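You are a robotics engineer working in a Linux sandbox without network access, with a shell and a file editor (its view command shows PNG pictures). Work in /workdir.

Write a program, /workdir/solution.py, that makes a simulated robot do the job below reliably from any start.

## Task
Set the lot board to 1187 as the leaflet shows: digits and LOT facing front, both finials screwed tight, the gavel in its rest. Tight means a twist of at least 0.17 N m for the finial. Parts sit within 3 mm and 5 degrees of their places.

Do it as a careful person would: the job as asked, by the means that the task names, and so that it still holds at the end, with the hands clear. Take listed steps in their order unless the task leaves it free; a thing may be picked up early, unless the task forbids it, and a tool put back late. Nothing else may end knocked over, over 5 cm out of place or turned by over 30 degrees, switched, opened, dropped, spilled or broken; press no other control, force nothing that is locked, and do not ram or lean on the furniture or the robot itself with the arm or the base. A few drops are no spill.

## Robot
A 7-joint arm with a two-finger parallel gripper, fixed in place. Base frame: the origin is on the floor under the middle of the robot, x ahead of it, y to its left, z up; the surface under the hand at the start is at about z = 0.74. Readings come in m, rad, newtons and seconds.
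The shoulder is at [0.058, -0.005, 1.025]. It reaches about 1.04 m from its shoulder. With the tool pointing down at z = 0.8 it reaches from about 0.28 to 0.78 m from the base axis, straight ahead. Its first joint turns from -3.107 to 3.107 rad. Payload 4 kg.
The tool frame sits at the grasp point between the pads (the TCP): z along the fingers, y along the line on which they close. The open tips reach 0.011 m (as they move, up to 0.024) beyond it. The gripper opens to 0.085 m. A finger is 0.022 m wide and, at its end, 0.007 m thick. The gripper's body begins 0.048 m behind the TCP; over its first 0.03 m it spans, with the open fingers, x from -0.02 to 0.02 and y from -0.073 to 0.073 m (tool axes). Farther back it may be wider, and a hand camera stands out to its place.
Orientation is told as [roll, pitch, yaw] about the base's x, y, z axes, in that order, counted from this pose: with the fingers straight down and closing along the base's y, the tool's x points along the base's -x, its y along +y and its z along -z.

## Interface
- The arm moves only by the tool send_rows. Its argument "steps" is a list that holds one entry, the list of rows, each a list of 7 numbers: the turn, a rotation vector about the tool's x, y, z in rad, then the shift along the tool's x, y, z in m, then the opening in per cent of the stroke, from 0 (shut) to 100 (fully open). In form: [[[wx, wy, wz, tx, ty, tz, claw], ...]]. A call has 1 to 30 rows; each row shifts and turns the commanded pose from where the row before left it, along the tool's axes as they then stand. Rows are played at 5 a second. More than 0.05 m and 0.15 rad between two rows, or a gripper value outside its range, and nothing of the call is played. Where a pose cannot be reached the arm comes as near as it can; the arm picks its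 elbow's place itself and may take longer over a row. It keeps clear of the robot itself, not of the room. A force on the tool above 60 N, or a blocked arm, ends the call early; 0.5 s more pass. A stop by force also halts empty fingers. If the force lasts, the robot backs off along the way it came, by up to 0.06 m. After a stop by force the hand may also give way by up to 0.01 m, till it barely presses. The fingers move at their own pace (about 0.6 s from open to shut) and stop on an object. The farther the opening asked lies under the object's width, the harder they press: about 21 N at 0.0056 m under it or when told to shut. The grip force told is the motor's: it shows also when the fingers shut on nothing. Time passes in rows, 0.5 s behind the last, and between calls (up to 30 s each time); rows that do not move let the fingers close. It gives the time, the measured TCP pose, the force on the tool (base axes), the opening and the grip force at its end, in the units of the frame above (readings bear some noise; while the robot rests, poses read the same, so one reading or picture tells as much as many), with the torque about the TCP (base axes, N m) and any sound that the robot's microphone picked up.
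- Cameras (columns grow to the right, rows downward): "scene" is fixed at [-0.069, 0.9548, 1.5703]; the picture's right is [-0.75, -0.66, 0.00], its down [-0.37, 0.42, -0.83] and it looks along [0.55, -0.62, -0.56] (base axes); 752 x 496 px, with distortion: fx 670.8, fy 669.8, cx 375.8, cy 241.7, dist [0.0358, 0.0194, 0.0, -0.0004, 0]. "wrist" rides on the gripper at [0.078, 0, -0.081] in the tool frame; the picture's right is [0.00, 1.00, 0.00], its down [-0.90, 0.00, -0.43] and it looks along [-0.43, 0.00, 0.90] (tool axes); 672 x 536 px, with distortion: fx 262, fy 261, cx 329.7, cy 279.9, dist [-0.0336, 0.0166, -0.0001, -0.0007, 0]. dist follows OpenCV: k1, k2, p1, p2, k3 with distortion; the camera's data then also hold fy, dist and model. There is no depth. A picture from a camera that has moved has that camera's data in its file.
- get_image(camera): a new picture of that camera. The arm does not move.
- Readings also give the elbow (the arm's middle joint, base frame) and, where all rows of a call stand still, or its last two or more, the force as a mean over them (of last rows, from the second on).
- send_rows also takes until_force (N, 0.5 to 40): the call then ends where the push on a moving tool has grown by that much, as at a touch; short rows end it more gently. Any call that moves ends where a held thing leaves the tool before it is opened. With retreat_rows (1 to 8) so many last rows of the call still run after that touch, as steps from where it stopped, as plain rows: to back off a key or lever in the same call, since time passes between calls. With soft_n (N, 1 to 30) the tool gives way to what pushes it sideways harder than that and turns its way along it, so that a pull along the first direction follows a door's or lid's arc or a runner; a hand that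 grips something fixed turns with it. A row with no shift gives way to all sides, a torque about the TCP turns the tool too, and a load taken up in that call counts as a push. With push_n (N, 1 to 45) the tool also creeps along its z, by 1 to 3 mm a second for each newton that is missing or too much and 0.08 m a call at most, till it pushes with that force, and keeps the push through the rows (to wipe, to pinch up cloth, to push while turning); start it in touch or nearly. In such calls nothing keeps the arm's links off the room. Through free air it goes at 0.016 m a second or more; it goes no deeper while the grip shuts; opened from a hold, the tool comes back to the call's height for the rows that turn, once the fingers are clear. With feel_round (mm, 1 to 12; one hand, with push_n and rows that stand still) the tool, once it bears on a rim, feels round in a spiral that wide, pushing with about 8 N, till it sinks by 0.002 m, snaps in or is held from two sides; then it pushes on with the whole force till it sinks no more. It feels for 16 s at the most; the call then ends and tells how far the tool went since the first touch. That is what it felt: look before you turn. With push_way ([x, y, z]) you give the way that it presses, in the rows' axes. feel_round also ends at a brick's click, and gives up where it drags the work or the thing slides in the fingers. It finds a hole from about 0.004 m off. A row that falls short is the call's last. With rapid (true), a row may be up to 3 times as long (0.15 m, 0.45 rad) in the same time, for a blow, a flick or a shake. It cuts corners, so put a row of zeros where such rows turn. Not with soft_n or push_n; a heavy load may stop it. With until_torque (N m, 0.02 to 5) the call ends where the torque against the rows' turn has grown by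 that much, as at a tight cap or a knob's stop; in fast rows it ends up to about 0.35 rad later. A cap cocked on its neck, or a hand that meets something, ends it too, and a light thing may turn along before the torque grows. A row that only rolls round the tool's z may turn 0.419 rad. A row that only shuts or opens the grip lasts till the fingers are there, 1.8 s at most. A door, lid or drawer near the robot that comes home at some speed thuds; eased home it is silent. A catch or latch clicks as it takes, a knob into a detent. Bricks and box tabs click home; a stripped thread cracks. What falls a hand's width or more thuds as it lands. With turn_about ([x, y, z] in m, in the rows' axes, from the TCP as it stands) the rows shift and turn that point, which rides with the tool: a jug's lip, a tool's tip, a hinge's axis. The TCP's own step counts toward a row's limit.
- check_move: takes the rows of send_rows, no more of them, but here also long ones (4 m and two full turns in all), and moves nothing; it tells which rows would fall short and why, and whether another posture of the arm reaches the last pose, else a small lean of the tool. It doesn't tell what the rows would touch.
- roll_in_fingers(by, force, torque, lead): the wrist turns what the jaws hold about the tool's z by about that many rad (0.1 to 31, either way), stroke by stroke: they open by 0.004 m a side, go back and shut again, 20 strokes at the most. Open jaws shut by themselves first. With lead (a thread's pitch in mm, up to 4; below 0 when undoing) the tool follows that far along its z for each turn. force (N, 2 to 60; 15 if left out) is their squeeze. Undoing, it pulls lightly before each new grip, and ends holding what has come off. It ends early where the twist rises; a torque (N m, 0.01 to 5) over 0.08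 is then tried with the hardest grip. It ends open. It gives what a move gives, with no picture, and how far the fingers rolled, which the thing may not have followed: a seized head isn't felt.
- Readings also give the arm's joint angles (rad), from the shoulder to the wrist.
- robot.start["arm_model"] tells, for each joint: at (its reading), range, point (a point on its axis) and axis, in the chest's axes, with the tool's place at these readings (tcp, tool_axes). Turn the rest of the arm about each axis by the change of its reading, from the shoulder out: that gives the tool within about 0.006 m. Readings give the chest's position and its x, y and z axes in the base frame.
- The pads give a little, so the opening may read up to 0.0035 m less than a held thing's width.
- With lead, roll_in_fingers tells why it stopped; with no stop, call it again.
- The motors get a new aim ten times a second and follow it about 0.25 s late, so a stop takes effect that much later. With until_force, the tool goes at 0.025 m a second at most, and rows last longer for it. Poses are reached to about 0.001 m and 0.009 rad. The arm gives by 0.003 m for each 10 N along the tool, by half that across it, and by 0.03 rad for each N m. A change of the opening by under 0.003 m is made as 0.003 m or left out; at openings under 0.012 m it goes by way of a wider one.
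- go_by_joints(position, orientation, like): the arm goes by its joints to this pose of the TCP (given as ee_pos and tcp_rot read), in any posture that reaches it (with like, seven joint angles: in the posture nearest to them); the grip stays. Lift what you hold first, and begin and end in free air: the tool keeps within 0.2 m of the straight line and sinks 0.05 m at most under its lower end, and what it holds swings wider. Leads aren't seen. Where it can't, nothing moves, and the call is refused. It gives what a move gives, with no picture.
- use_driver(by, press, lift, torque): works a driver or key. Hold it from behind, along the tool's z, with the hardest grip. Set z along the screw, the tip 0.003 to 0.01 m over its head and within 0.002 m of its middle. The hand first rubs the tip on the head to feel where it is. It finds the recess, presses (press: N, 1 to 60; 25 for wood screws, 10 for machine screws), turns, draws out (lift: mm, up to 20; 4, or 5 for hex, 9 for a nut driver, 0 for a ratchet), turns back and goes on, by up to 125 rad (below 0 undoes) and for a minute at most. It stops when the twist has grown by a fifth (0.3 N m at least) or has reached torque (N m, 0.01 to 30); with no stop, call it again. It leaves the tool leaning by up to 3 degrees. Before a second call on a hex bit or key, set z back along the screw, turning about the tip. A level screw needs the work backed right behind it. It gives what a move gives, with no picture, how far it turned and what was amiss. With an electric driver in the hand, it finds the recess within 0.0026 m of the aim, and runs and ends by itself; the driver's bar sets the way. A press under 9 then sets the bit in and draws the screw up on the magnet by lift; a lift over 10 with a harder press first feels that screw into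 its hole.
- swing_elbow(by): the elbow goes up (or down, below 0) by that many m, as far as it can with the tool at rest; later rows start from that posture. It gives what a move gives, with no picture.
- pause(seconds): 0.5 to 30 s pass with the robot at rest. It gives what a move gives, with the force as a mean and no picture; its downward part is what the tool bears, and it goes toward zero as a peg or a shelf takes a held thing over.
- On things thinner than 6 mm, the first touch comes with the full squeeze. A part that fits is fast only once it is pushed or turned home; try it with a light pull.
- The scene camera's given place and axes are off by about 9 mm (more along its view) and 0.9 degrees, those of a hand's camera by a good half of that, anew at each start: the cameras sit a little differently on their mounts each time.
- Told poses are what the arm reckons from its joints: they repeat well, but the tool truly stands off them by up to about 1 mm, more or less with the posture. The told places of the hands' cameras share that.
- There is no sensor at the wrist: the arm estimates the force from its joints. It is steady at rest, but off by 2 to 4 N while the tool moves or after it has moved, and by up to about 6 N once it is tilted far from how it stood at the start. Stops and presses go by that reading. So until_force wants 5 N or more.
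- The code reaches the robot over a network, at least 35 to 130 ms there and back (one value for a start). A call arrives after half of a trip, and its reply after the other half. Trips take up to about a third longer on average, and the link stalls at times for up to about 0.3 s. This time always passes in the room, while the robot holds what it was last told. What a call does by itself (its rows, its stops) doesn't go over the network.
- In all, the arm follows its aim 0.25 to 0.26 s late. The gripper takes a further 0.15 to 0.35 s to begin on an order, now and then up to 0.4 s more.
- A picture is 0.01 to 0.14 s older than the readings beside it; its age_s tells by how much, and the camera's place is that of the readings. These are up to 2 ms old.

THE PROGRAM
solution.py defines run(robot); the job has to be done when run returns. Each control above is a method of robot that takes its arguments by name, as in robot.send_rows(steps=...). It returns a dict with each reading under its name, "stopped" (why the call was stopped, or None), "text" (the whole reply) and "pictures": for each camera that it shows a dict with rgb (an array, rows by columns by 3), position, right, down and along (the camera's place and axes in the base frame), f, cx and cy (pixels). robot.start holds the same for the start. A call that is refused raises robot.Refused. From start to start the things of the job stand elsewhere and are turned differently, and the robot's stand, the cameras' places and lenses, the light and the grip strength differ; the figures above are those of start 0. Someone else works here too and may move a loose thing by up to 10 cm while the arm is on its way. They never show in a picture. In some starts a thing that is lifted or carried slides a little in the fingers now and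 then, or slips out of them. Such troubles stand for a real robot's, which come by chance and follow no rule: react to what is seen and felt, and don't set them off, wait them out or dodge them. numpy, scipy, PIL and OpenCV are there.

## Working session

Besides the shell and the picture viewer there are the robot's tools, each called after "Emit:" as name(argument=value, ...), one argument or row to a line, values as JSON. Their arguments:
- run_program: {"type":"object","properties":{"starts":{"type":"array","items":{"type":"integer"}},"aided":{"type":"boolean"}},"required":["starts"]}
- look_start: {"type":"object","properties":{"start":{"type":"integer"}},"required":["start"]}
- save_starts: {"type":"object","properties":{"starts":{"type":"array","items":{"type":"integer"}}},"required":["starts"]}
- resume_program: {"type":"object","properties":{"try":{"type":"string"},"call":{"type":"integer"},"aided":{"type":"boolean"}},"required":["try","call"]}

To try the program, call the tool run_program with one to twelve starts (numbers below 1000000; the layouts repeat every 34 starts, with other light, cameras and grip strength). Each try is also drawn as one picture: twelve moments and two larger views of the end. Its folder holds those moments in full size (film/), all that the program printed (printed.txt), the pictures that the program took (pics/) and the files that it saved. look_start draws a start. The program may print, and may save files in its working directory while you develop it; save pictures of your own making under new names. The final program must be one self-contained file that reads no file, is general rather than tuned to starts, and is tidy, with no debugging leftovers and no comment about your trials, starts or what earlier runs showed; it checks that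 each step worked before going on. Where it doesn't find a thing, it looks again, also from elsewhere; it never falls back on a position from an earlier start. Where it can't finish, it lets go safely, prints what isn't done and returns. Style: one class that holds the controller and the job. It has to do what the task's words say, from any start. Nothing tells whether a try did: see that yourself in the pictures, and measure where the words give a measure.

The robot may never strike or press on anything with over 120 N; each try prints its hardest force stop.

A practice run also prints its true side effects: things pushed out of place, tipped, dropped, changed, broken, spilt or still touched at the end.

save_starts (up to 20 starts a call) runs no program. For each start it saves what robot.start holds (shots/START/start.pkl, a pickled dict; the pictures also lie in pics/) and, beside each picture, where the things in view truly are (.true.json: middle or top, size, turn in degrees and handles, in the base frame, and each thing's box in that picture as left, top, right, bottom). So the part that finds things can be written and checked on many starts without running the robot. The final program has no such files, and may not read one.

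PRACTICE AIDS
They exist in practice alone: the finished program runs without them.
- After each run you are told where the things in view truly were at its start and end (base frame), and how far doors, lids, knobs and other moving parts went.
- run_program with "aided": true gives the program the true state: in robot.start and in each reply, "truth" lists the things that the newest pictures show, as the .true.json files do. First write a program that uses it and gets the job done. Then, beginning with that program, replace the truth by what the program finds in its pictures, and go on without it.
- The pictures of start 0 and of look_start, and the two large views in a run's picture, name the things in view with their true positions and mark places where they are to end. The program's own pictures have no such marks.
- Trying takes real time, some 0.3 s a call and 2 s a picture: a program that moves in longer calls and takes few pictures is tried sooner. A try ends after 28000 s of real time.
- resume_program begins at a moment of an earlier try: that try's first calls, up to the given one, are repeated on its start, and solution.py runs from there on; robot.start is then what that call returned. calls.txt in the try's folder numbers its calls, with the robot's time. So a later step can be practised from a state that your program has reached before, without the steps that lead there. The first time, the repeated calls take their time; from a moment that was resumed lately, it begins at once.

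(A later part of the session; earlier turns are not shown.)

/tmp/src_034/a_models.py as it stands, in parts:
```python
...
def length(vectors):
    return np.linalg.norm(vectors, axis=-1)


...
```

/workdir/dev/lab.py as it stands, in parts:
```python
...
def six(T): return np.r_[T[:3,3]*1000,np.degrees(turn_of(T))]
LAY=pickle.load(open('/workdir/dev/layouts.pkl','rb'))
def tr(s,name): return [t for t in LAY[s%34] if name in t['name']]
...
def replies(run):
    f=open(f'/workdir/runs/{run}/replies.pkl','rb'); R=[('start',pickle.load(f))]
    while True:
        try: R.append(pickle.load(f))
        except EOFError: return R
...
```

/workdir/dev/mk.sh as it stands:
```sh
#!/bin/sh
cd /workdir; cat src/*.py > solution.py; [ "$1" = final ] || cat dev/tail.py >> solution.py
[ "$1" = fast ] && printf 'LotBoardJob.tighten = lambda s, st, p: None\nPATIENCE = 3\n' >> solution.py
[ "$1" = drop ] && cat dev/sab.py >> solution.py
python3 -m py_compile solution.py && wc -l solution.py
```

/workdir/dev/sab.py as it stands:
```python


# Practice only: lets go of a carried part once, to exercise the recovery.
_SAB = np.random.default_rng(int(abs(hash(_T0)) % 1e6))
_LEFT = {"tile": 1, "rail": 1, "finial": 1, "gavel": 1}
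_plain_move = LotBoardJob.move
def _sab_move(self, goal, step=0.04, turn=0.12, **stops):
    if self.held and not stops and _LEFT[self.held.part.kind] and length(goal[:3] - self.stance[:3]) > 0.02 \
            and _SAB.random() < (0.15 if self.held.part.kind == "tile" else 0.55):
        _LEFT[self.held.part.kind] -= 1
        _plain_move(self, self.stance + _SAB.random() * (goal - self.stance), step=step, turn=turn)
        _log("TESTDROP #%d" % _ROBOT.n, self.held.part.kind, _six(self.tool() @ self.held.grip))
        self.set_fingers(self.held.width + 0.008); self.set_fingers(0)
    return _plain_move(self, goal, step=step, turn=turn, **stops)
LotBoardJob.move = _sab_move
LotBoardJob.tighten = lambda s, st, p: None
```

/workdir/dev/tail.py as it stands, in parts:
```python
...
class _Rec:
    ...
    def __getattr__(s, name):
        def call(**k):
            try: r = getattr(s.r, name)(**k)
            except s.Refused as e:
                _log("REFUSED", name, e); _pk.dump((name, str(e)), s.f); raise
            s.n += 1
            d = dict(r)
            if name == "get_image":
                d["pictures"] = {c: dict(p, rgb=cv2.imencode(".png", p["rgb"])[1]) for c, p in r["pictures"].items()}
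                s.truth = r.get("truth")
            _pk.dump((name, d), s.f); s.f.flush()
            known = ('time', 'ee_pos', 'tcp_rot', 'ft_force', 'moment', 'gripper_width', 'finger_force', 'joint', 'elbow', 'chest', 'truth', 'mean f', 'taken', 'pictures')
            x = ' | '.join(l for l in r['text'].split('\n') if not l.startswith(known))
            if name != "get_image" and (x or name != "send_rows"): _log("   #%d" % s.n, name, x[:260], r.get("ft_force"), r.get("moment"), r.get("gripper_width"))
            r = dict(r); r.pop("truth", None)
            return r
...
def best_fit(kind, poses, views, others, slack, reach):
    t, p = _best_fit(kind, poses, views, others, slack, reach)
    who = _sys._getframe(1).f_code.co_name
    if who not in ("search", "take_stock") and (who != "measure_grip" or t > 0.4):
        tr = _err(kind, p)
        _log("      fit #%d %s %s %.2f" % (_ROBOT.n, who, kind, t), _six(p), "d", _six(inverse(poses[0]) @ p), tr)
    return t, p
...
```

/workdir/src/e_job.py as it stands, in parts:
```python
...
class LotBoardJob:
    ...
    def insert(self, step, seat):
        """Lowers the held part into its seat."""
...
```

Emit:
run_program(
  starts=[0,2,5,7,11,14,16,18,23,25,28,31],
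  aided=true,
)

```text
start 0: the program ran to its end; ended at 515 s after 315 calls; force stops 0; side effects: none; picture: runs/035_start0/film.png
truly, at the start (base frame, m): number one tile middle [0.542, 0.421, 0.783], turned -97.0 degrees; number one tile middle [0.664, 0.376, 0.783], turned -88.0 degrees; number eight tile middle [0.659, 0.499, 0.783], turned -88.0 degrees; number seven tile middle [0.549, 0.482, 0.783], turned -97.0 degrees; header rail middle [0.746, -0.05, 0.755], turned -87.0 degrees; gavel middle [0.492, -0.179, 0.753], turned -88.0 degrees; finial middle [0.683, -0.019, 0.756], turned -76.0 degrees; finial middle [0.667, -0.108, 0.756], turned -105.0 degrees; lot board middle [0.58, 0.15, 0.808], turned -90.0 degrees; number four tile middle [0.534, 0.359, 0.783], turned -97.0 degrees; tile holder middle [0.542, 0.421, 0.751], turned -97.0 degrees
truly, at the end (base frame, m): number one tile middle [0.619, 0.228, 0.799], turned -90.0 degrees; number one tile middle [0.62, 0.176, 0.799], turned -90.0 degrees; number eight tile middle [0.62, 0.125, 0.799], turned -90.0 degrees; number seven tile middle [0.62, 0.072, 0.799], turned -90.0 degrees; header rail middle [0.62, 0.15, 0.85], turned -90.0 degrees; gavel middle [0.551, 0.144, 0.781], turned -90.0 degrees; finial middle [0.62, 0.028, 0.887], turned -75.0 degrees; finial middle [0.62, 0.272, 0.887], turned -101.0 degrees; lot board middle [0.58, 0.15, 0.808], turned -90.0 degrees; number four tile middle [0.534, 0.359, 0.783], turned -97.0 degrees
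Done: tile 1 of 1187.
Done: tile 2 of 1187.
Setback: the part slipped out of the fingers.
Done: tile 3 of 1187.
Done: tile 4 of 1187.
Done: header rail.
Setback: the part slipped out of the fingers.
Done: left finial.
Done: right finial.
Setback: the part slipped out of the fingers.
Done: gavel.

start 2: the program ran to its end; ended at 524 s after 333 calls; force stops 0; side effects: none; picture: runs/035_start2/film.png
truly, at the start (base frame, m): number one tile middle [0.45, 0.31, 0.783], turned -71.0 degrees; number one tile middle [0.676, 0.246, 0.783], turned -104.0 degrees; number eight tile middle [0.706, 0.366, 0.783], turned -104.0 degrees; number seven tile middle [0.43, 0.368, 0.783], turned -71.0 degrees; header rail middle [0.705, -0.203, 0.755], turned 97.0 degrees; gavel middle [0.418, -0.26, 0.753], turned -106.0 degrees; finial middle [0.591, -0.159, 0.756], turned -101.0 degrees; finial middle [0.563, -0.203, 0.756], turned -76.0 degrees; number four tile middle [0.471, 0.251, 0.783], turned -71.0 degrees; lot board middle [0.53, 0.05, 0.808], turned -90.0 degrees; tile holder middle [0.45, 0.31, 0.751], turned -71.0 degrees; number three tile middle [0.691, 0.306, 0.783], turned -104.0 degrees; tile holder middle [0.691, 0.306, 0.751], turned -104.0 degrees
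truly, at the end (base frame, m): number one tile middle [0.57, 0.128, 0.799], turned -90.0 degrees; number one tile middle [0.57, 0.076, 0.799], turned -90.0 degrees; number eight tile middle [0.57, 0.024, 0.799], turned -90.0 degrees; number seven tile middle [0.57, -0.028, 0.799], turned -90.0 degrees; header rail middle [0.57, 0.051, 0.85], turned -90.0 degrees; gavel middle [0.501, 0.045, 0.781], turned -90.0 degrees; finial middle [0.57, -0.072, 0.887], turned -76.0 degrees; finial middle [0.57, 0.172, 0.887], turned -77.0 degrees; number four tile middle [0.471, 0.251, 0.783], turned -71.0 degrees; lot board middle [0.53, 0.05, 0.808], turned -90.0 degrees; tile holder middle [0.45, 0.31, 0.751], turned -71.0 degrees; number three tile middle [0.691, 0.306, 0.783], turned -104.0 degrees
Done: tile 1 of 1187.
Done: tile 2 of 1187.
Done: tile 3 of 1187.
Done: tile 4 of 1187.
Setback: the part slipped out of the fingers.
Done: header rail.
Done: left finial.
Setback: the part slipped out of the fingers.
Done: right finial.
Setback: the part slipped out of the fingers.
Done: gavel.

start 5: the program ran to its end; ended at 1096 s after 648 calls; force stops 0; side effects: none; picture: runs/035_start5/film.png
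truly, at the start (base frame, m): number one tile middle [0.469, 0.31, 0.783], turned -92.0 degrees; number one tile middle [0.573, 0.24, 0.783], turned -81.0 degrees; number eight tile middle [0.554, 0.363, 0.783], turned -81.0 degrees; number seven tile middle [0.471, 0.372, 0.783], turned -92.0 degrees; header rail middle [0.643, -0.368, 0.755], turned 89.0 degrees; gavel middle [0.47, -0.312, 0.753], turned -68.0 degrees; finial middle [0.712, -0.219, 0.752], turned -147.0 degrees; finial middle [0.74, -0.303, 0.756], turned -108.0 degrees; number four tile middle [0.468, 0.248, 0.783], turned -92.0 degrees; tile holder middle [0.469, 0.31, 0.751], turned -92.0 degrees; number three tile middle [0.563, 0.301, 0.783], turned -81.0 degrees; tile holder middle [0.563, 0.301, 0.751], turned -81.0 degrees; thumb nut middle [0.525, 0.602, 0.746], turned -90.0 degrees; safety valve middle [0.525, 0.662, 0.752], turned -90.0 degrees; steam dome middle [0.602, 0.615, 0.761], turned -90.0 degrees
truly, at the end (base frame, m): number one tile middle [0.62, 0.078, 0.799], turned -90.0 degrees; number one tile middle [0.62, 0.026, 0.799], turned -90.0 degrees; number eight tile middle [0.62, -0.026, 0.799], turned -90.0 degrees; number seven tile middle [0.62, -0.078, 0.799], turned -90.0 degrees; header rail middle [0.62, -0.001, 0.85], turned -90.0 degrees; gavel middle [0.552, -0.004, 0.781], turned -90.0 degrees; finial middle [0.62, 0.122, 0.887], turned -126.0 degrees; finial middle [0.62, -0.122, 0.887], turned -141.0 degrees; number four tile middle [0.468, 0.248, 0.783], turned -92.0 degrees; lot board middle [0.58, 0.0, 0.808], turned -90.0 degrees; number three tile middle [0.563, 0.301, 0.783], turned -81.0 degrees; tile holder middle [0.469, 0.31, 0.751], turned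 -92.0 degrees; tile holder middle [0.563, 0.301, 0.751], turned -81.0 degrees
Done: tile 1 of 1187.
Done: tile 2 of 1187.
Done: tile 3 of 1187.
Setback: the part slipped out of the fingers.
Setback: the part slipped out of the fingers.
Putting it down by touch: the tile can't be made out in the fingers.
Done: tile 4 of 1187.
Setback: the part slipped out of the fingers.
Done: header rail.
Setback: the finial has moved.
Setback: the part slipped out of the fingers.
Setback: the part slipped out of the fingers.
Done: left finial.
Done: right finial.
Setback: the part slipped out of the fingers.
Done: gavel.

start 7: the program ran to its end; ended at 1012 s after 554 calls; force stops 0; side effects: none; picture: runs/035_start7/film.png
truly, at the start (base frame, m): number one tile middle [0.408, 0.195, 0.783], turned -120.0 degrees; number one tile middle [0.59, 0.25, 0.783], turned -81.0 degrees; number eight tile middle [0.57, 0.372, 0.783], turned -81.0 degrees; number seven tile middle [0.44, 0.249, 0.783], turned -120.0 degrees; header rail middle [0.632, -0.273, 0.755], turned -84.0 degrees; gavel middle [0.514, -0.284, 0.753], turned -82.0 degrees; finial middle [0.728, -0.199, 0.752], turned 2.0 degrees; finial middle [0.761, -0.264, 0.756], turned -55.0 degrees
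truly, at the end (base frame, m): number one tile middle [0.619, 0.129, 0.799], turned -90.0 degrees; number one tile middle [0.62, 0.076, 0.799], turned -90.0 degrees; number eight tile middle [0.619, 0.024, 0.799], turned -90.0 degrees; number seven tile middle [0.619, -0.028, 0.799], turned -90.0 degrees; header rail middle [0.619, 0.05, 0.85], turned -90.0 degrees; gavel middle [0.552, 0.044, 0.781], turned -90.0 degrees; finial middle [0.62, 0.172, 0.887], turned 71.0 degrees; finial middle [0.62, -0.072, 0.887], turned 40.0 degrees; number four tile middle [0.377, 0.142, 0.783], turned -120.0 degrees; lot board middle [0.58, 0.05, 0.808], turned -90.0 degrees; tile holder middle [0.408, 0.195, 0.751], turned -120.0 degrees; number three tile middle [0.58, 0.311, 0.783], turned -80.0 degrees; tile holder middle [0.58, 0.311, 0.751], turned -80.0 degrees; leaflet middle [0.832, 0.096, 0.873], turned -94.0 degrees
Done: tile 1 of 1187.
Setback: the part slipped out of the fingers.
Done: tile 2 of 1187.
Done: tile 3 of 1187.
Done: tile 4 of 1187.
Setback: the fingers missed the rail.
Setback: the part slipped out of the fingers.
Done: header rail.
Setback: the part slipped out of the fingers.
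Setback: the left finial lay where it couldn't be gripped.
Done: left finial.
Setback: the part slipped out of the fingers.
Done: right finial.
Setback: the part slipped out of the fingers.
Done: gavel.

start 11: the program ran to its end; ended at 658 s after 425 calls; force stops 0; side effects: none; picture: runs/035_start11/film.png
truly, at the start (base frame, m): number one tile middle [0.431, 0.358, 0.783], turned -76.0 degrees; number one tile middle [0.626, 0.253, 0.783], turned -82.0 degrees; number eight tile middle [0.609, 0.376, 0.783], turned -82.0 degrees; number seven tile middle [0.416, 0.418, 0.783], turned -76.0 degrees; header rail middle [0.59, -0.28, 0.755], turned -90.0 degrees; gavel middle [0.397, -0.245, 0.753], turned -88.0 degrees; finial middle [0.668, -0.119, 0.756], turned -123.0 degrees; finial middle [0.777, -0.209, 0.756], turned -126.0 degrees; number four tile middle [0.446, 0.297, 0.783], turned -76.0 degrees; tile holder middle [0.431, 0.358, 0.751], turned -76.0 degrees; number three tile middle [0.617, 0.314, 0.783], turned -82.0 degrees; tile holder middle [0.617, 0.314, 0.751], turned -82.0 degrees; thumb nut middle [0.475, 0.652, 0.746], turned -90.0 degrees
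truly, at the end (base frame, m): number one tile middle [0.57, 0.127, 0.799], turned -90.0 degrees; number one tile middle [0.57, 0.076, 0.799], turned -90.0 degrees; number eight tile middle [0.57, 0.024, 0.799], turned -90.0 degrees; number seven tile middle [0.57, -0.028, 0.799], turned -90.0 degrees; header rail middle [0.57, 0.051, 0.85], turned -90.0 degrees; gavel middle [0.501, 0.045, 0.781], turned -90.0 degrees; finial middle [0.57, 0.172, 0.887], turned -100.0 degrees; finial middle [0.57, -0.072, 0.887], turned -157.0 degrees; lot board middle [0.53, 0.05, 0.808], turned -90.0 degrees; number four tile middle [0.446, 0.297, 0.783], turned -76.0 degrees; number three tile middle [0.617, 0.314, 0.783], turned -82.0 degrees; leaflet middle [0.812, 0.15, 0.873], turned -78.0 degrees; tile holder middle [0.617, 0.314, 0.751], turned -82.0 degrees; tile holder middle [0.431, 0.358, 0.751], turned -76.0 degrees
Done: tile 1 of 1187.
Setback: the part slipped out of the fingers.
Done: tile 2 of 1187.
Done: tile 3 of 1187.
Done: tile 4 of 1187.
Setback: the part slipped out of the fingers.
Done: header rail.
Setback: the part slipped out of the fingers.
Setback: the finial has moved.
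Done: left finial.
Done: right finial.
Setback: the part slipped out of the fingers.
Done: gavel.

start 14: the program ran to its end; ended at 569 s after 342 calls; force stops 0; side effects: none; picture: runs/035_start14/film.png
truly, at the start (base frame, m): number one tile middle [0.361, 0.382, 0.783], turned -124.0 degrees; number one tile middle [0.515, 0.311, 0.783], turned -79.0 degrees; number eight tile middle [0.491, 0.433, 0.783], turned -79.0 degrees; number seven tile middle [0.396, 0.434, 0.783], turned -124.0 degrees; header rail middle [0.59, -0.206, 0.755], turned -91.0 degrees; gavel middle [0.412, -0.222, 0.753], turned -59.0 degrees; finial middle [0.657, -0.104, 0.756], turned -101.0 degrees; finial middle [0.768, -0.118, 0.756], turned -100.0 degrees; number four tile middle [0.327, 0.331, 0.783], turned -124.0 degrees; tile holder middle [0.361, 0.382, 0.751], turned -124.0 degrees; number three tile middle [0.503, 0.372, 0.783], turned -79.0 degrees; tile holder middle [0.503, 0.372, 0.751], turned -79.0 degrees
truly, at the end (base frame, m): number one tile middle [0.57, 0.126, 0.799], turned -90.0 degrees; number one tile middle [0.57, 0.179, 0.799], turned -91.0 degrees; number eight tile middle [0.57, 0.074, 0.799], turned -90.0 degrees; number seven tile middle [0.57, 0.022, 0.799], turned -90.0 degrees; header rail middle [0.57, 0.101, 0.85], turned -90.0 degrees; gavel middle [0.502, 0.095, 0.781], turned -90.0 degrees; finial middle [0.57, 0.222, 0.887], turned -125.0 degrees; finial middle [0.57, -0.022, 0.887], turned -38.0 degrees; lot board middle [0.53, 0.1, 0.808], turned -90.0 degrees; leaflet middle [0.771, 0.188, 0.873], turned -99.0 degrees; number three tile middle [0.503, 0.372, 0.783], turned -79.0 degrees;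 number four tile middle [0.327, 0.331, 0.783], turned -124.0 degrees; tile holder middle [0.503, 0.372, 0.751], turned -79.0 degrees
Setback: the part slipped out of the fingers.
Done: tile 1 of 1187.
Done: tile 2 of 1187.
Done: tile 3 of 1187.
Done: tile 4 of 1187.
Done: header rail.
Setback: the part slipped out of the fingers.
Done: left finial.
Done: right finial.
Setback: the part slipped out of the fingers.
Done: gavel.

start 16: the program ran to its end; ended at 838 s after 513 calls; force stops 0; side effects: none; picture: runs/035_start16/film.png
truly, at the start (base frame, m): number one tile middle [0.435, 0.303, 0.783], turned -98.0 degrees; number one tile middle [0.653, 0.342, 0.783], turned -52.0 degrees; number eight tile middle [0.576, 0.439, 0.783], turned -52.0 degrees; number seven tile middle [0.444, 0.365, 0.783], turned -98.0 degrees; header rail middle [0.636, -0.204, 0.755], turned -94.0 degrees; gavel middle [0.43, -0.175, 0.753], turned -121.0 degrees; finial middle [0.702, -0.122, 0.752], turned -9.0 degrees; finial middle [0.76, -0.181, 0.752], turned -177.0 degrees; lot board middle [0.58, 0.1, 0.808], turned -90.0 degrees; number four tile middle [0.426, 0.242, 0.783], turned -98.0 degrees; tile holder middle [0.435, 0.303, 0.751], turned -98.0 degrees
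truly, at the end (base frame, m): number one tile middle [0.62, 0.178, 0.799], turned -90.0 degrees; number one tile middle [0.62, 0.126, 0.799], turned -91.0 degrees; number eight tile middle [0.62, 0.075, 0.799], turned -90.0 degrees; number seven tile middle [0.62, 0.022, 0.799], turned -90.0 degrees; header rail middle [0.62, 0.1, 0.85], turned -90.0 degrees; gavel middle [0.551, 0.094, 0.781], turned -90.0 degrees; finial middle [0.62, 0.222, 0.887], turned 62.0 degrees; finial middle [0.62, -0.022, 0.887], turned 77.0 degrees; number four tile middle [0.426, 0.242, 0.783], turned -98.0 degrees; lot board middle [0.58, 0.1, 0.808], turned -90.0 degrees; tile holder middle [0.435, 0.303, 0.751], turned -98.0 degrees; number three tile middle [0.614, 0.39, 0.783], turned -52.0 degrees
Done: tile 1 of 1187.
Setback: the part slipped out of the fingers.
Putting it down by touch: the tile can't be made out in the fingers.
Done: tile 2 of 1187.
Done: tile 3 of 1187.
Done: tile 4 of 1187.
Setback: the part slipped out of the fingers.
Done: header rail.
Setback: the part slipped out of the fingers.
Done: left finial.
Done: right finial.
Setback: the part slipped out of the fingers.
Done: gavel.

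start 18: the program ran to its end; ended at 722 s after 423 calls; force stops 0; side effects: none; picture: runs/035_start18/film.png
truly, at the start (base frame, m): number one tile middle [0.466, 0.379, 0.783], turned -92.0 degrees; number one tile middle [0.633, 0.352, 0.783], turned -79.0 degrees; number eight tile middle [0.609, 0.474, 0.783], turned -79.0 degrees; number seven tile middle [0.468, 0.441, 0.783], turned -92.0 degrees; header rail middle [0.689, -0.207, 0.755], turned -92.0 degrees; gavel middle [0.474, -0.212, 0.753], turned -68.0 degrees; finial middle [0.631, -0.1, 0.752], turned -124.0 degrees; finial middle [0.803, -0.189, 0.756], turned -85.0 degrees; lot board middle [0.63, 0.1, 0.808], turned -90.0 degrees; number four tile middle [0.464, 0.317, 0.783], turned -92.0 degrees
truly, at the end (base frame, m): number one tile middle [0.67, 0.179, 0.799], turned -90.0 degrees; number one tile middle [0.67, 0.126, 0.799], turned -90.0 degrees; number eight tile middle [0.67, 0.074, 0.799], turned -91.0 degrees; number seven tile middle [0.67, 0.022, 0.799], turned -90.0 degrees; header rail middle [0.671, 0.101, 0.85], turned -90.0 degrees; gavel middle [0.602, 0.094, 0.781], turned -90.0 degrees; finial middle [0.67, 0.222, 0.887], turned -73.0 degrees; finial middle [0.67, -0.022, 0.887], turned -141.0 degrees; lot board middle [0.63, 0.1, 0.808], turned -90.0 degrees; number four tile middle [0.464, 0.317, 0.783], turned -92.0 degrees; tile holder middle [0.466, 0.379, 0.751], turned -92.0 degrees
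Done: tile 1 of 1187.
Setback: the part slipped out of the fingers.
Done: tile 2 of 1187.
Done: tile 3 of 1187.
Done: tile 4 of 1187.
Setback: the part slipped out of the fingers.
Done: header rail.
Setback: the part slipped out of the fingers.
Done: left finial.
Done: right finial.
Setback: the part slipped out of the fingers.
Done: gavel.

start 23: the program ran to its end; ended at 1222 s after 742 calls; force stops 0; side effects: none; picture: runs/035_start23/film.png
truly, at the start (base frame, m): number one tile middle [0.368, 0.378, 0.783], turned -103.0 degrees; number one tile middle [0.529, 0.311, 0.783], turned -119.0 degrees; number eight tile middle [0.589, 0.419, 0.783], turned -119.0 degrees; number seven tile middle [0.383, 0.438, 0.783], turned -103.0 degrees; header rail middle [0.573, -0.209, 0.755], turned -88.0 degrees; gavel middle [0.385, -0.218, 0.753], turned -104.0 degrees; finial middle [0.681, -0.119, 0.752], turned 104.0 degrees; finial middle [0.66, -0.255, 0.752], turned 59.0 degrees; number four tile middle [0.354, 0.318, 0.783], turned -103.0 degrees; tile holder middle [0.368, 0.378, 0.751], turned -103.0 degrees; number three tile middle [0.559, 0.365, 0.783], turned -119.0 degrees; lot board middle [0.53, 0.1, 0.808], turned -90.0 degrees; tile holder middle [0.559, 0.365, 0.751], turned -119.0 degrees
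truly, at the end (base frame, m): number one tile middle [0.57, 0.178, 0.799], turned -90.0 degrees; number one tile middle [0.57, 0.126, 0.799], turned -90.0 degrees; number eight tile middle [0.57, 0.074, 0.799], turned -91.0 degrees; number seven tile middle [0.57, 0.022, 0.799], turned -90.0 degrees; header rail middle [0.57, 0.101, 0.85], turned -90.0 degrees; gavel middle [0.502, 0.095, 0.781], turned -90.0 degrees; finial middle [0.57, 0.222, 0.887], turned -110.0 degrees; finial middle [0.57, -0.022, 0.887], turned 34.0 degrees; lot board middle [0.53, 0.1, 0.808], turned -90.0 degrees; number four tile middle [0.354, 0.318, 0.783], turned -103.0 degrees; number three tile middle [0.557, 0.357, 0.78], turned -119.0 degrees; tile holder middle [0.56, 0.364, 0.751], turned -119.0 degrees; leaflet middle [0.835, 0.144, 0.873], turned -83.0 degrees
Done: tile 1 of 1187.
Done: tile 2 of 1187.
Setback: the part slipped out of the fingers.
Setback: the part slipped out of the fingers.
Done: tile 3 of 1187.
Done: tile 4 of 1187.
Setback: the part slipped out of the fingers.
Setback: the part slipped out of the fingers.
Done: header rail.
Setback: the part slipped out of the fingers.
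Done: left finial.
Setback: the part slipped out of the fingers.
Setback: the part slipped out of the fingers.
Done: right finial.
Setback: the part slipped out of the fingers.
Setback: the part slipped out of the fingers.
Setback: the part slipped out of the fingers.
Done: gavel.

start 25: the program ran to its end; ended at 635 s after 375 calls; force stops 0; side effects: none; picture: runs/035_start25/film.png
truly, at the start (base frame, m): number one tile middle [0.363, 0.294, 0.783], turned -78.0 degrees; number one tile middle [0.459, 0.28, 0.783], turned -104.0 degrees; number eight tile middle [0.489, 0.401, 0.783], turned -104.0 degrees; number seven tile middle [0.35, 0.354, 0.783], turned -78.0 degrees; header rail middle [0.593, -0.269, 0.755], turned -94.0 degrees; gavel middle [0.421, -0.284, 0.753], turned -123.0 degrees; finial middle [0.743, -0.109, 0.756], turned -64.0 degrees; finial middle [0.747, -0.192, 0.752], turned -139.0 degrees
truly, at the end (base frame, m): number one tile middle [0.57, 0.077, 0.799], turned -90.0 degrees; number one tile middle [0.57, 0.128, 0.799], turned -90.0 degrees; number eight tile middle [0.57, 0.024, 0.799], turned -90.0 degrees; number seven tile middle [0.57, -0.028, 0.799], turned -90.0 degrees; header rail middle [0.57, 0.051, 0.85], turned -90.0 degrees; gavel middle [0.501, 0.044, 0.781], turned -90.0 degrees; finial middle [0.57, 0.172, 0.887], turned -62.0 degrees; finial middle [0.57, -0.072, 0.887], turned -137.0 degrees; lot board middle [0.53, 0.05, 0.808], turned -90.0 degrees; number four tile middle [0.377, 0.233, 0.783], turned -78.0 degrees; number three tile middle [0.474, 0.341, 0.783], turned -104.0 degrees; tile holder middle [0.363, 0.294, 0.751], turned -78.0 degrees; tile holder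 middle [0.474, 0.34, 0.751], turned -104.0 degrees; leaflet middle [0.819, 0.167, 0.873], turned -93.0 degrees
Setback: the part slipped out of the fingers.
Done: tile 1 of 1187.
Done: tile 2 of 1187.
Done: tile 3 of 1187.
Done: tile 4 of 1187.
Done: header rail.
Setback: the part slipped out of the fingers.
Done: left finial.
Done: right finial.
Setback: the part slipped out of the fingers.
Done: gavel.

start 28: the program ran to its end; ended at 911 s after 527 calls; force stops 0; side effects: none; picture: runs/035_start28/film.png
truly, at the start (base frame, m): number one tile middle [0.507, 0.378, 0.783], turned -84.0 degrees; number one tile middle [0.718, 0.212, 0.783], turned -87.0 degrees; number eight tile middle [0.712, 0.336, 0.783], turned -87.0 degrees; number seven tile middle [0.501, 0.44, 0.783], turned -84.0 degrees; header rail middle [0.643, 0.009, 0.755], turned 85.0 degrees; gavel middle [0.499, -0.259, 0.753], turned -64.0 degrees; finial middle [0.616, -0.168, 0.752], turned 80.0 degrees; finial middle [0.615, -0.287, 0.756], turned -111.0 degrees; number four tile middle [0.514, 0.316, 0.783], turned -84.0 degrees; tile holder middle [0.507, 0.378, 0.751], turned -84.0 degrees; lot board middle [0.53, 0.05, 0.808], turned -90.0 degrees; number three tile middle [0.715, 0.274, 0.783], turned -87.0 degrees
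truly, at the end (base frame, m): number one tile middle [0.57, 0.129, 0.799], turned -90.0 degrees; number one tile middle [0.571, 0.076, 0.799], turned -90.0 degrees; number eight tile middle [0.57, 0.024, 0.799], turned -89.0 degrees; number seven tile middle [0.57, -0.028, 0.799], turned -90.0 degrees; header rail middle [0.57, 0.05, 0.85], turned -90.0 degrees; gavel middle [0.501, 0.044, 0.781], turned -90.0 degrees; finial middle [0.57, 0.172, 0.887], turned -2.0 degrees; finial middle [0.57, -0.072, 0.887], turned -112.0 degrees; lot board middle [0.53, 0.05, 0.808], turned -90.0 degrees; number four tile middle [0.514, 0.316, 0.783], turned -84.0 degrees; number three tile middle [0.715, 0.274, 0.783], turned -87.0 degrees; tile holder middle [0.507, 0.378, 0.751], turned -84.0 degrees
Done: tile 1 of 1187.
Done: tile 2 of 1187.
Setback: the part slipped out of the fingers.
Done: tile 3 of 1187.
Setback: the part slipped out of the fingers.
Done: tile 4 of 1187.
Setback: the part slipped out of the fingers.
Done: header rail.
Setback: the fingers missed the finial.
Setback: the part slipped out of the fingers.
Done: left finial.
Done: right finial.
Setback: the part slipped out of the fingers.
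Done: gavel.

start 31: the program ran to its end; ended at 735 s after 448 calls; force stops 0; side effects: none; picture: runs/035_start31/film.png
truly, at the start (base frame, m): number one tile middle [0.477, 0.29, 0.783], turned -109.0 degrees; number one tile middle [0.718, 0.305, 0.783], turned -130.0 degrees; number eight tile middle [0.798, 0.401, 0.783], turned -130.0 degrees; number seven tile middle [0.497, 0.349, 0.783], turned -109.0 degrees; header rail middle [0.672, -0.201, 0.755], turned -91.0 degrees; gavel middle [0.517, -0.189, 0.753], turned -117.0 degrees; finial middle [0.74, -0.062, 0.752], turned -76.0 degrees; finial middle [0.735, -0.192, 0.756], turned -97.0 degrees; lot board middle [0.63, 0.1, 0.808], turned -90.0 degrees; number four tile middle [0.456, 0.232, 0.783], turned -109.0 degrees
truly, at the end (base frame, m): number one tile middle [0.67, 0.127, 0.799], turned -90.0 degrees; number one tile middle [0.67, 0.178, 0.799], turned -90.0 degrees; number eight tile middle [0.67, 0.075, 0.799], turned -90.0 degrees; number seven tile middle [0.67, 0.023, 0.799], turned -90.0 degrees; header rail middle [0.67, 0.101, 0.85], turned -90.0 degrees; gavel middle [0.602, 0.094, 0.781], turned -89.0 degrees; finial middle [0.67, 0.222, 0.887], turned 116.0 degrees; finial middle [0.67, -0.022, 0.887], turned -91.0 degrees; number four tile middle [0.456, 0.232, 0.783], turned -109.0 degrees; lot board middle [0.63, 0.1, 0.808], turned -90.0 degrees; tile holder middle [0.477, 0.29, 0.751], turned -109.0 degrees
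Setback: the part slipped out of the fingers.
Done: tile 1 of 1187.
Putting it down by touch: the tile can't be made out in the fingers.
Done: tile 2 of 1187.
Done: tile 3 of 1187.
Done: tile 4 of 1187.
Setback: the part slipped out of the fingers.
Done: header rail.
Setback: the part slipped out of the fingers.
Setback: the part slipped out of the fingers.
Setback: the part slipped out of the fingers.
Done: left finial.
Done: right finial.
Done: gavel.
```

```bash
cd /workdir; for s in 5 11; do echo "== $s"; grep -B7 -A14 "finial has moved" runs/035_start$s/log.txt | grep -v "stock.*\(tile\|leaflet\)" | cut -c1-190; done; for s in 7 28; do echo "== $s"; grep -B8 -A12 "fingers missed" runs/035_start$s/log.txt | grep -v "stock.*\(tile\|leaflet\)"| cut -c1-190; done
```

```text
== 5
      fit #372 inspect rail 0.71 [620.6  -0.5 851.6   0.1  -0.2   0. ] d [ 0.1 -0.   2.1  0.1 -0.2  0. ] ERR [0.6 0.5 1.6] yaw -90.0 tilt 0
DONE #372 header rail t 652.8 real 1137
      fit #376 refit finial 0.73 [ 705.5 -224.5  751.9   50.4   92.8   92.8] d [-0.4  0.  -0.1 -0.   1.  -0. ] ERR [ 1.1 -0.6 -0.1] yaw -147.0 tilt 87
      fit #376 refit finial 0.74 [ 705.  -224.3  752.7   50.2   91.2   94.3] d [ 0.4  0.8 -0.3 -1.6  0.   0.7] ERR [ 0.5 -0.4  1. ] yaw -147.0 tilt 87
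  studied #376 finial None 0.0 [ 705.5 -224.5  751.9   50.4   92.8   92.8]
  plan left finial grasp [  0. -14.   6.] [ 0.  1. -0.] gap 0.018 at [ 0.71 -0.22  0.77 -5.71  0.   -0.  ] to rest [ 0.38 -0.02  0.77 -1.57  0.   -0.  ]
      fit #381 pick finial 0.00 [ 705.4 -224.5  751.9  -81.8   44.4  -44.4] d [-0.1  0.  -0.1 -0.  -0.   0. ] ERR [ 63.9 -10.6  -0.1] yaw 158.0 tilt 97
SETBACK #381 in pick the finial has moved
  stock #403 board None 0.0 [580.8  -0.4 739.6   0.   -0.    0. ]
  stock #403 gavel None 0.0 [ 437.1 -228.7  757.6    3.1    0.6   21.9]
  stock #403 finial None 0.0 [ 741.5 -304.3  747.     0.    -0.    -2. ]
  stock #403 finial None 0.0 [ 647.7 -215.9  751.9   13.1  120.7  120.7]
      fit #407 refit finial 0.75 [ 648.2 -215.5  753.1   16.9  138.1  100.8] d [-0.4  1.2  0.5 17.7 -1.5  0.2] ERR [ 1.3 -1.2  0.3] yaw 147.0 tilt 108
      fit #407 refit finial 0.77 [ 647.7 -215.4  754.1   19.   138.5   99.7] d [ 0.5  1.  -0.3  0.9 -0.9  1. ] ERR [ 0.9 -1.1  1.2] yaw 147.0 tilt 108
  studied #407 finial None 0.0 [ 648.2 -215.5  753.1   16.9  138.1  100.8]
  plan left finial grasp [  0. -16.  -5.] [0.   0.98 0.21] gap 0.018 at [ 0.65 -0.22  0.77 -1.85 -0.06  0.17] to rest [ 0.38 -0.01  0.77 -1.57  0.21 -0.  ]
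      fit #411 pick finial 0.77 [ 647.5 -215.7  753.1 -105.4   22.2   -4.5] d [-0.6  0.2 -0.3  0.2  1.2  0.4] ERR [ 0.8 -1.4  0.3] yaw 147.0 tilt 108
      fit #411 pick finial 0.75 [ 647.7 -215.6  753.1 -105.6   21.7   -4.1] d [-0.4  0.1 -0.2  0.1  0.6  0.2] ERR [ 0.9 -1.3  0.3] yaw 147.0 tilt 108
      move #413 True [ 650.  -216.2  769.4] err [-0.2  0.7 -1.4 -2.5 -2.1  2.3] [-0.3, 1.5, -0.2] 0.041
== 11
  stock #241 finial None 0.0 [ 777.8 -209.3  747.    -0.     0.    -1. ]
  stock #241 finial None 0.0 [ 669.1 -119.1  747.    -0.     0.     1.8]
      fit #246 refit finial 0.73 [ 668.8 -118.7  747.    -0.     0.     4.1] d [-0.3  0.4  0.  -0.  -0.   2.2] ERR [0.8 0.3 0. ] yaw -125.0 tilt 0
      fit #246 refit finial 0.73 [ 668.6 -118.8  747.9    0.1   -0.1    4.8] d [-0.2 -0.1  0.9  0.1 -0.1  0.7] ERR [0.6 0.2 0.9] yaw -125.0 tilt 0
  studied #246 finial None 0.0 [ 668.8 -118.7  747.    -0.     0.     4.1]
  plan left finial grasp [ 0.  0. 19.] [ 0.  0. -1.] gap 0.018 at [ 0.67 -0.12  0.77 -1.5  -0.   -0.  ] to seat [ 0.57  0.17  0.9  -1.57  0.   -0.  ]
      fit #250 pick finial 0.00 [ 669.8 -118.7  747.    -0.    -0.  -175.9] d [-1.   0.1  0.  -0.  -0.   0. ] ERR [59.8 32.3  0. ] yaw -123.0 tilt 0
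SETBACK #250 in pick the finial has moved
  stock #272 board None 0.0 [530.6  50.  740.1   0.   -0.   -0. ]
  stock #272 gavel None 0.0 [ 395.1 -154.8  757.6    3.2    0.1    2. ]
  stock #272 finial None 0.0 [ 777.8 -209.3  747.    -0.     0.    -1. ]
  stock #272 finial None 0.0 [ 611.  -150.6  747.     0.     0.     1.4]
      fit #276 refit finial 0.72 [ 610.9 -150.8  747.    -0.     0.     1.6] d [-0.1 -0.2  0.  -0.  -0.   0.1] ERR [0.9 0.2 0. ] yaw -123.0 tilt 0
      fit #276 refit finial 0.75 [ 610.6 -150.9  747.8   -0.3   -0.2    0.9] d [-0.3 -0.   0.8 -0.3 -0.2 -0.7] ERR [0.6 0.2 0.8] yaw -123.0 tilt 0
  studied #276 finial None 0.0 [ 610.9 -150.8  747.    -0.     0.     1.6]
  plan left finial grasp [ 0.  0. 19.] [ 0.  0. -1.] gap 0.018 at [ 0.61 -0.15  0.77 -2.07 -0.    0.  ] to seat [ 0.57  0.17  0.9  -1.57  0.   -0.  ]
      fit #280 pick finial 0.76 [ 610.5 -150.7  747.     0.     0.   150.8] d [ 0.4  0.1 -0.  -0.  -0.  -0.8] ERR [0.5 0.3 0. ] yaw -123.0 tilt 0
      fit #280 pick finial 0.73 [ 610.6 -150.8  747.     0.     0.   151.7] d [ 0.2  0.1  0.   0.  -0.   0.1] ERR [0.6 0.2 0. ] yaw -123.0 tilt 0
      move #282 True [ 610.6 -150.8  766.3] err [ 0.3 -0.1  0.4  0.2  2.4  4.4] [1.3, -1.2, 0.4] 0.042
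== 7
DONE #186 tile 4 of 1187 t 384.8 real 812
      fit #192 refit rail 0.90 [ 630.7 -271.7  755.    -0.     0.     6.5] d [ 0.5  1.9  0.  -0.   0.   0.2] ERR [-1.3  1.3  0. ] yaw -84.0 tilt 0
      fit #192 refit rail 0.90 [ 630.7 -271.6  755.4   -0.1    0.7    6.4] d [-0.   0.1  0.4 -0.   0.7 -0.1] ERR [-1.3  1.4  0.4] yaw -84.0 tilt 0
  studied #192 rail None 0.92 [ 630.7 -271.7  755.    -0.     0.     6.5]
  plan header rail grasp [ 0. 30. 16.] [ 0.  0. -1.] gap 0.018 at [ 0.63 -0.24  0.77 -1.46 -0.    0.  ] to seat [ 0.62  0.08  0.87 -1.57 -0.    0.  ]
      fit #195 pick rail 0.92 [ 630.7 -271.8  755.    -0.     0.     6.3] d [-0.1 -0.1 -0.   0.   0.  -0.2] ERR [-1.3  1.2  0. ] yaw -84.0 tilt 0
      fit #195 pick rail 0.92 [ 630.8 -271.8  755.    -0.     0.     6.5] d [-0.  -0.1  0.  -0.   0.  -0.1] ERR [-1.2  1.2  0. ] yaw -84.0 tilt 0
      move #197 True [ 627.4 -242.   770.6] err [-0.1 -0.4  0.2  0.1 -3.  -0.3] [2.1, 0.7, 0.0] 0.0437
SETBACK #200 in pick the fingers missed the rail
  stock #220 board None 0.0 [578.7  49.9 740.2  -0.    0.    0.1]
  stock #220 gavel None 0.0 [ 499.1 -195.1  757.6    3.1    0.2    8.1]
  stock #220 finial None 0.0 [ 735.5 -199.1  751.9   70.4  -67.6  -67.6]
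  stock #220 finial None 0.0 [ 759.6 -263.1  747.     0.    -0.     4.6]
  stock #220 rail None 0.52 [ 575.6 -351.5  755.     0.     0.     6.2]
      fit #225 refit rail 0.86 [ 576.2 -349.5  755.     0.     0.     6.4] d [0.8 2.  0.  0.  0.  0.2] ERR [-0.8  0.5  0. ] yaw -84.0 tilt 0
      fit #225 refit rail 0.85 [ 575.9 -348.7  755.6   -0.1   -0.4    6.3] d [-0.2  0.8  0.6 -0.1 -0.4 -0.2] ERR [-1.1  1.3  0.6] yaw -84.0 tilt 0
  studied #225 rail None 0.92 [ 576.2 -349.5  755.     0.     0.     6.4]
  plan header rail grasp [  0. -30.  16.] [ 0.  0. -1.] gap 0.018 at [ 0.58 -0.38  0.77 -1.46  0.    0.  ] to seat [ 0.62  0.02  0.87 -1.57 -0.    0.  ]
== 28
      fit #313 refit finial 0.71 [ 617.9 -158.5  752.4   86.5  -11.1   -5.1] d [-0.1  0.5  0.3 -2.9 -1.   4.1] ERR [0.2 0.7 0.8] yaw 80.0 tilt 87
      fit #313 refit finial 0.69 [ 618.  -158.2  751.9   89.8   -7.4   -7.4] d [ 0.   0.  -0.   0.  -0.2  0. ] ERR [ 0.5  0.9 -0.1] yaw 80.0 tilt 87
      fit #313 refit finial 0.71 [ 617.8 -158.5  752.6   87.1  -10.3   -5.7] d [-0.1  0.7  0.4 -2.4 -0.8  3.2] ERR [0.2 0.7 1. ] yaw 80.0 tilt 87
  studied #313 finial None 0.0 [ 618.  -158.2  751.9   89.8   -7.4   -7.4]
  plan left finial grasp [  0. -16.  16.] [ 0.    0.82 -0.57] gap 0.018 at [ 0.62 -0.17  0.77 -1.74  0.6  -0.1 ] to rest [ 0.38  0.03  0.77 -1.57 -0.76  0.  ]
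      fit #317 pick finial 0.75 [ 617.9 -158.9  751.9  -11.2 -121.8  121.8] d [-0.1  0.   0.7  0.   1.1 -0. ] ERR [ 0.3  0.3 -0.1] yaw 80.0 tilt 87
      fit #317 pick finial 0.71 [ 617.9 -158.4  751.9  -10.4 -122.2  122.2] d [ 0.  -0.   0.2  0.   0.3  0. ] ERR [ 0.4  0.7 -0.1] yaw 80.0 tilt 87
      move #319 True [ 615.3 -173.8  767.9] err [-0.6 -1.1  0.6  3.2  2.7  3.3] [2.0, -1.5, 0.6] 0.0413
SETBACK #322 in pick the fingers missed the finial
  stock #343 board None 0.0 [530.   51.2 740.2   0.   -0.    0. ]
  stock #343 gavel None 0.0 [ 459.4 -177.   757.6    3.1    0.7   26.1]
  stock #343 finial None 0.0 [ 615.9 -286.6  747.    -0.    -0.    -1.8]
  stock #343 finial None 0.0 [ 559.4 -169.9  753.1   24.  -134.3  -98.1]
   #346 swing_elbow out of reach, approached as far as the arm can: row 1 [2.1, -1.4, 1.4] [0.23, 0.3, 0.06] 0.0852
      fit #349 refit finial 0.70 [ 559.4 -169.9  753.1   24.6 -134.   -97.9] d [-0.  -0.  -0.  -0.   0.5 -0.2] ERR [0.3 1.1 0.3] yaw -144.0 tilt 108
      fit #349 refit finial 0.70 [ 559.6 -169.9  753.6   25.6 -133.5  -97.6] d [-0.2  0.5 -0.3 -0.1  0.8 -0.3] ERR [0.5 1.1 0.9] yaw -144.0 tilt 108
  studied #349 finial None 0.0 [ 559.4 -169.9  753.1   24.6 -134.   -97.9]
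  plan left finial grasp [  0. -16.  -5.] [0.   0.98 0.21] gap 0.018 at [ 0.56 -0.17  0.77 -1.17 -0.04 -0.17] to rest [ 0.38 -0.34  0.77 -2.09  0.18 -0.1 ]
```

```bash
cd /workdir && cat > dev/forces.py <<'E'
import sys,os; sys.path.insert(0,'/workdir/dev')
from lab import *
for d in sorted(glob.glob('/workdir/runs/%s_start*'%sys.argv[1])):
    run=os.path.basename(d); R=replies(run); out=[]
    for n,r in enumerate(R):
        k,x=r[:2]
        if isinstance(x,dict) and 'ft_force' in x and length(np.array(x['ft_force']))>float(sys.argv[2] if len(sys.argv)>2 else 9): out.append('#%d %s %s'%(n,k[:4],x['ft_force']))
    print(run,*out,sep='  ')
E
python3 dev/forces.py 035; grep -A3 "DONE.*tile 1 of" runs/035_start31/log.txt | head -0; awk '/DONE.*tile 1 of/{f=1} f{print} /DONE.*tile 2 of/{exit}' runs/035_start31/log.txt | cut -c1-190
```

```text
035_start0
035_start11
035_start14
035_start16
035_start18
035_start2
035_start23
035_start25
035_start28
035_start31
035_start5
035_start7
DONE #96 tile 1 of 1187 t 188.9 real 536
      fit #100 refit tile 0.77 [ 515.5  245.   763.    23.2 -114.7 -114.7] d [-0.7  0.  -0.1  0.  -0.1 -0. ] ERR [0.5 0.  0. ] yaw 108.0 tilt 90
      fit #100 refit tile 0.77 [ 515.3  244.7  763.7   23.3 -114.8 -114.5] d [ 0.4  0.7 -0.2  0.2  0.1  0. ] ERR [ 0.3 -0.3  0.7] yaw 108.0 tilt 90
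  studied #100 tile 1 0.83 [515.5 245.  763.   88.7  18.   18. ]
  plan tile 2 of 1187 grasp [ 0. 17. 27.] [ 0.   -0.71 -0.71] gap 0.018 at [ 0.53  0.22  0.78 -1.17  0.72  0.31] to rest [ 0.41  0.01  0.8  -1.57 -0.79 -0.  ]
      fit #104 pick tile 0.85 [515.6 244.  763.   88.7  18.   18. ] d [-0.3 -0.   1.  -0.   0.  -0. ] ERR [ 0.6 -1.   0. ] yaw 108.0 tilt 90
      fit #104 pick tile 0.82 [515.4 245.  763.   88.7  17.9  17.9] d [-0.2  0.   0.  -0.  -0.1  0. ] ERR [ 0.4 -0.   0. ] yaw 108.0 tilt 90
      move #106 True [525.9 220.  780.1] err [ 0.1 -0.1 -0.  -5.3 -3.  -1.5] [1.8, -0.4, 1.0] 0.028
  picked #107 0.01 23.4
      move #108 True [525.9 220.  820.1] err [-0.2  0.2 -0.  -5.8 -2.6 -2.6] [2.0, 0.5, -0.2] 0.01
   #109 swing_elbow out of reach, approached as far as the arm can: row 1 [1.4, -0.1, -0.5] [0.05, 0.18, 0.12] 0.01
SETBACK #113 in measure_grip the tile can't be made out in the fingers
      move #114 True [410.    7.1 814.1] err [-0.3 -0.   0.9  5.6  0.4 -2. ] [0.5, 0.4, -1.1] 0.01
      move #115 True [410.    7.1 801.6] err [ 0.4  0.5  1.1  5.6  0.4 -2. ] [0.7, 0.2, -1.7] 0.01
   #118 swing_elbow out of reach, approached as far as the arm can: row 1 [1.3, 1.7, -1.1] [-0.12, 0.3, -0.28] 0.022
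      fit #123 refit tile 0.65 [411.1  -9.7 775.   -0.   -0.    0.1] d [ 1.1  0.3 -0.  -0.  -0.   0.1] ERR [ 1.1 -0.7 -0. ] yaw -90.0 tilt 0
      fit #123 refit tile 0.70 [411.2  -9.7 774.4  -0.2  -0.9   0.2] d [ 0.1 -0.  -0.6 -0.2 -0.9  0.1] ERR [ 1.2 -0.7 -0.6] yaw -90.0 tilt 0
  studied #123 tile 1 0.92 [411.1  -9.7 775.   -0.   -0.    0.1]
  plan tile 2 of 1187 grasp [ 0.  0. 31.] [ 0.  0. -1.] gap 0.018 at [ 0.41 -0.01  0.81 -1.57 -0.   -0.  ] to seat [ 0.67  0.13  0.83 -1.57 -0.   -0.  ]
      fit #126 pick tile 0.80 [410.3  -9.5 775.   -0.   -0.   -0.6] d [-0.8  0.2 -0.  -0.   0.  -0.7] ERR [ 0.3 -0.5 -0. ] yaw -90.0 tilt 0
      fit #126 pick tile 0.76 [410.5  -9.6 775.   -0.   -0.   -0. ] d [-0.6  0.1 -0.   0.   0.  -0.1] ERR [ 0.5 -0.6 -0. ] yaw -90.0 tilt 0
      move #128 True [410.5  -9.6 806.2] err [ 0.4  0.3  0.6  1.9 -3.   2. ] [-0.1, 0.9, 0.0] 0.028
  picked #129 0.01 23.5
      move #130 True [410.5  -9.6 846.2] err [ 0.2  0.7  0.7  1.9 -3.   2. ] [0.6, -0.6, -0.8] 0.01
      grip #133 0.91 [670.2 126.2 862.6  -0.2   0.1  -0. ] d [ 0.4  0.1  0.2 -0.2  0.1 -0.1] ERR [ 0.2  0.2 -0.4] yaw -90.0 tilt 0
      fit #133 refit_board board 0.71 [629.7 100.1 739.9  -0.   -0.    0. ] d [-0.2 -0.3 -0.5 -0.  -0.   0.1] ERR [-0.3  0.1 -0.1] yaw -90.0 tilt 0
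      move #134 True [668.9 126.3 878.3] err [-0.3  0.5 -0.4  0.1 -7.8  4.1] [0.6, 0.2, -0.1] 0.01
      move #135 True [669.8 125.7 874.9] err [-0.   0.6 -0.1 -1.7  1.5  1.2] [0.4, -0.9, -1.0] 0.01
      move #136 True [669.8 125.7 830.9] err [ 0.2  0.5 -0.  -1.7 -0.5  1.2] [-0.6, -0.4, 0.6] 0.01
      fit #139 refit_board board 0.72 [630.1 100.2 739.8  -0.   -0.    0.1] d [ 0.4  0.1 -0.1 -0.  -0.   0. ] ERR [ 0.1  0.2 -0.2] yaw -90.0 tilt 0
      fit #139 inspect tile 0.96 [670.1 126.4 798.2  -0.3   0.    0. ] d [ 0.   0.2 -0.6 -0.3  0.  -0. ] ERR [ 0.1 -0.6 -0.8] yaw -90.0 tilt 0
DONE #139 tile 2 of 1187 t 253.8 real 623
```

```bash
cd /workdir && dev/mk.sh
```

```text
1787 solution.py
```

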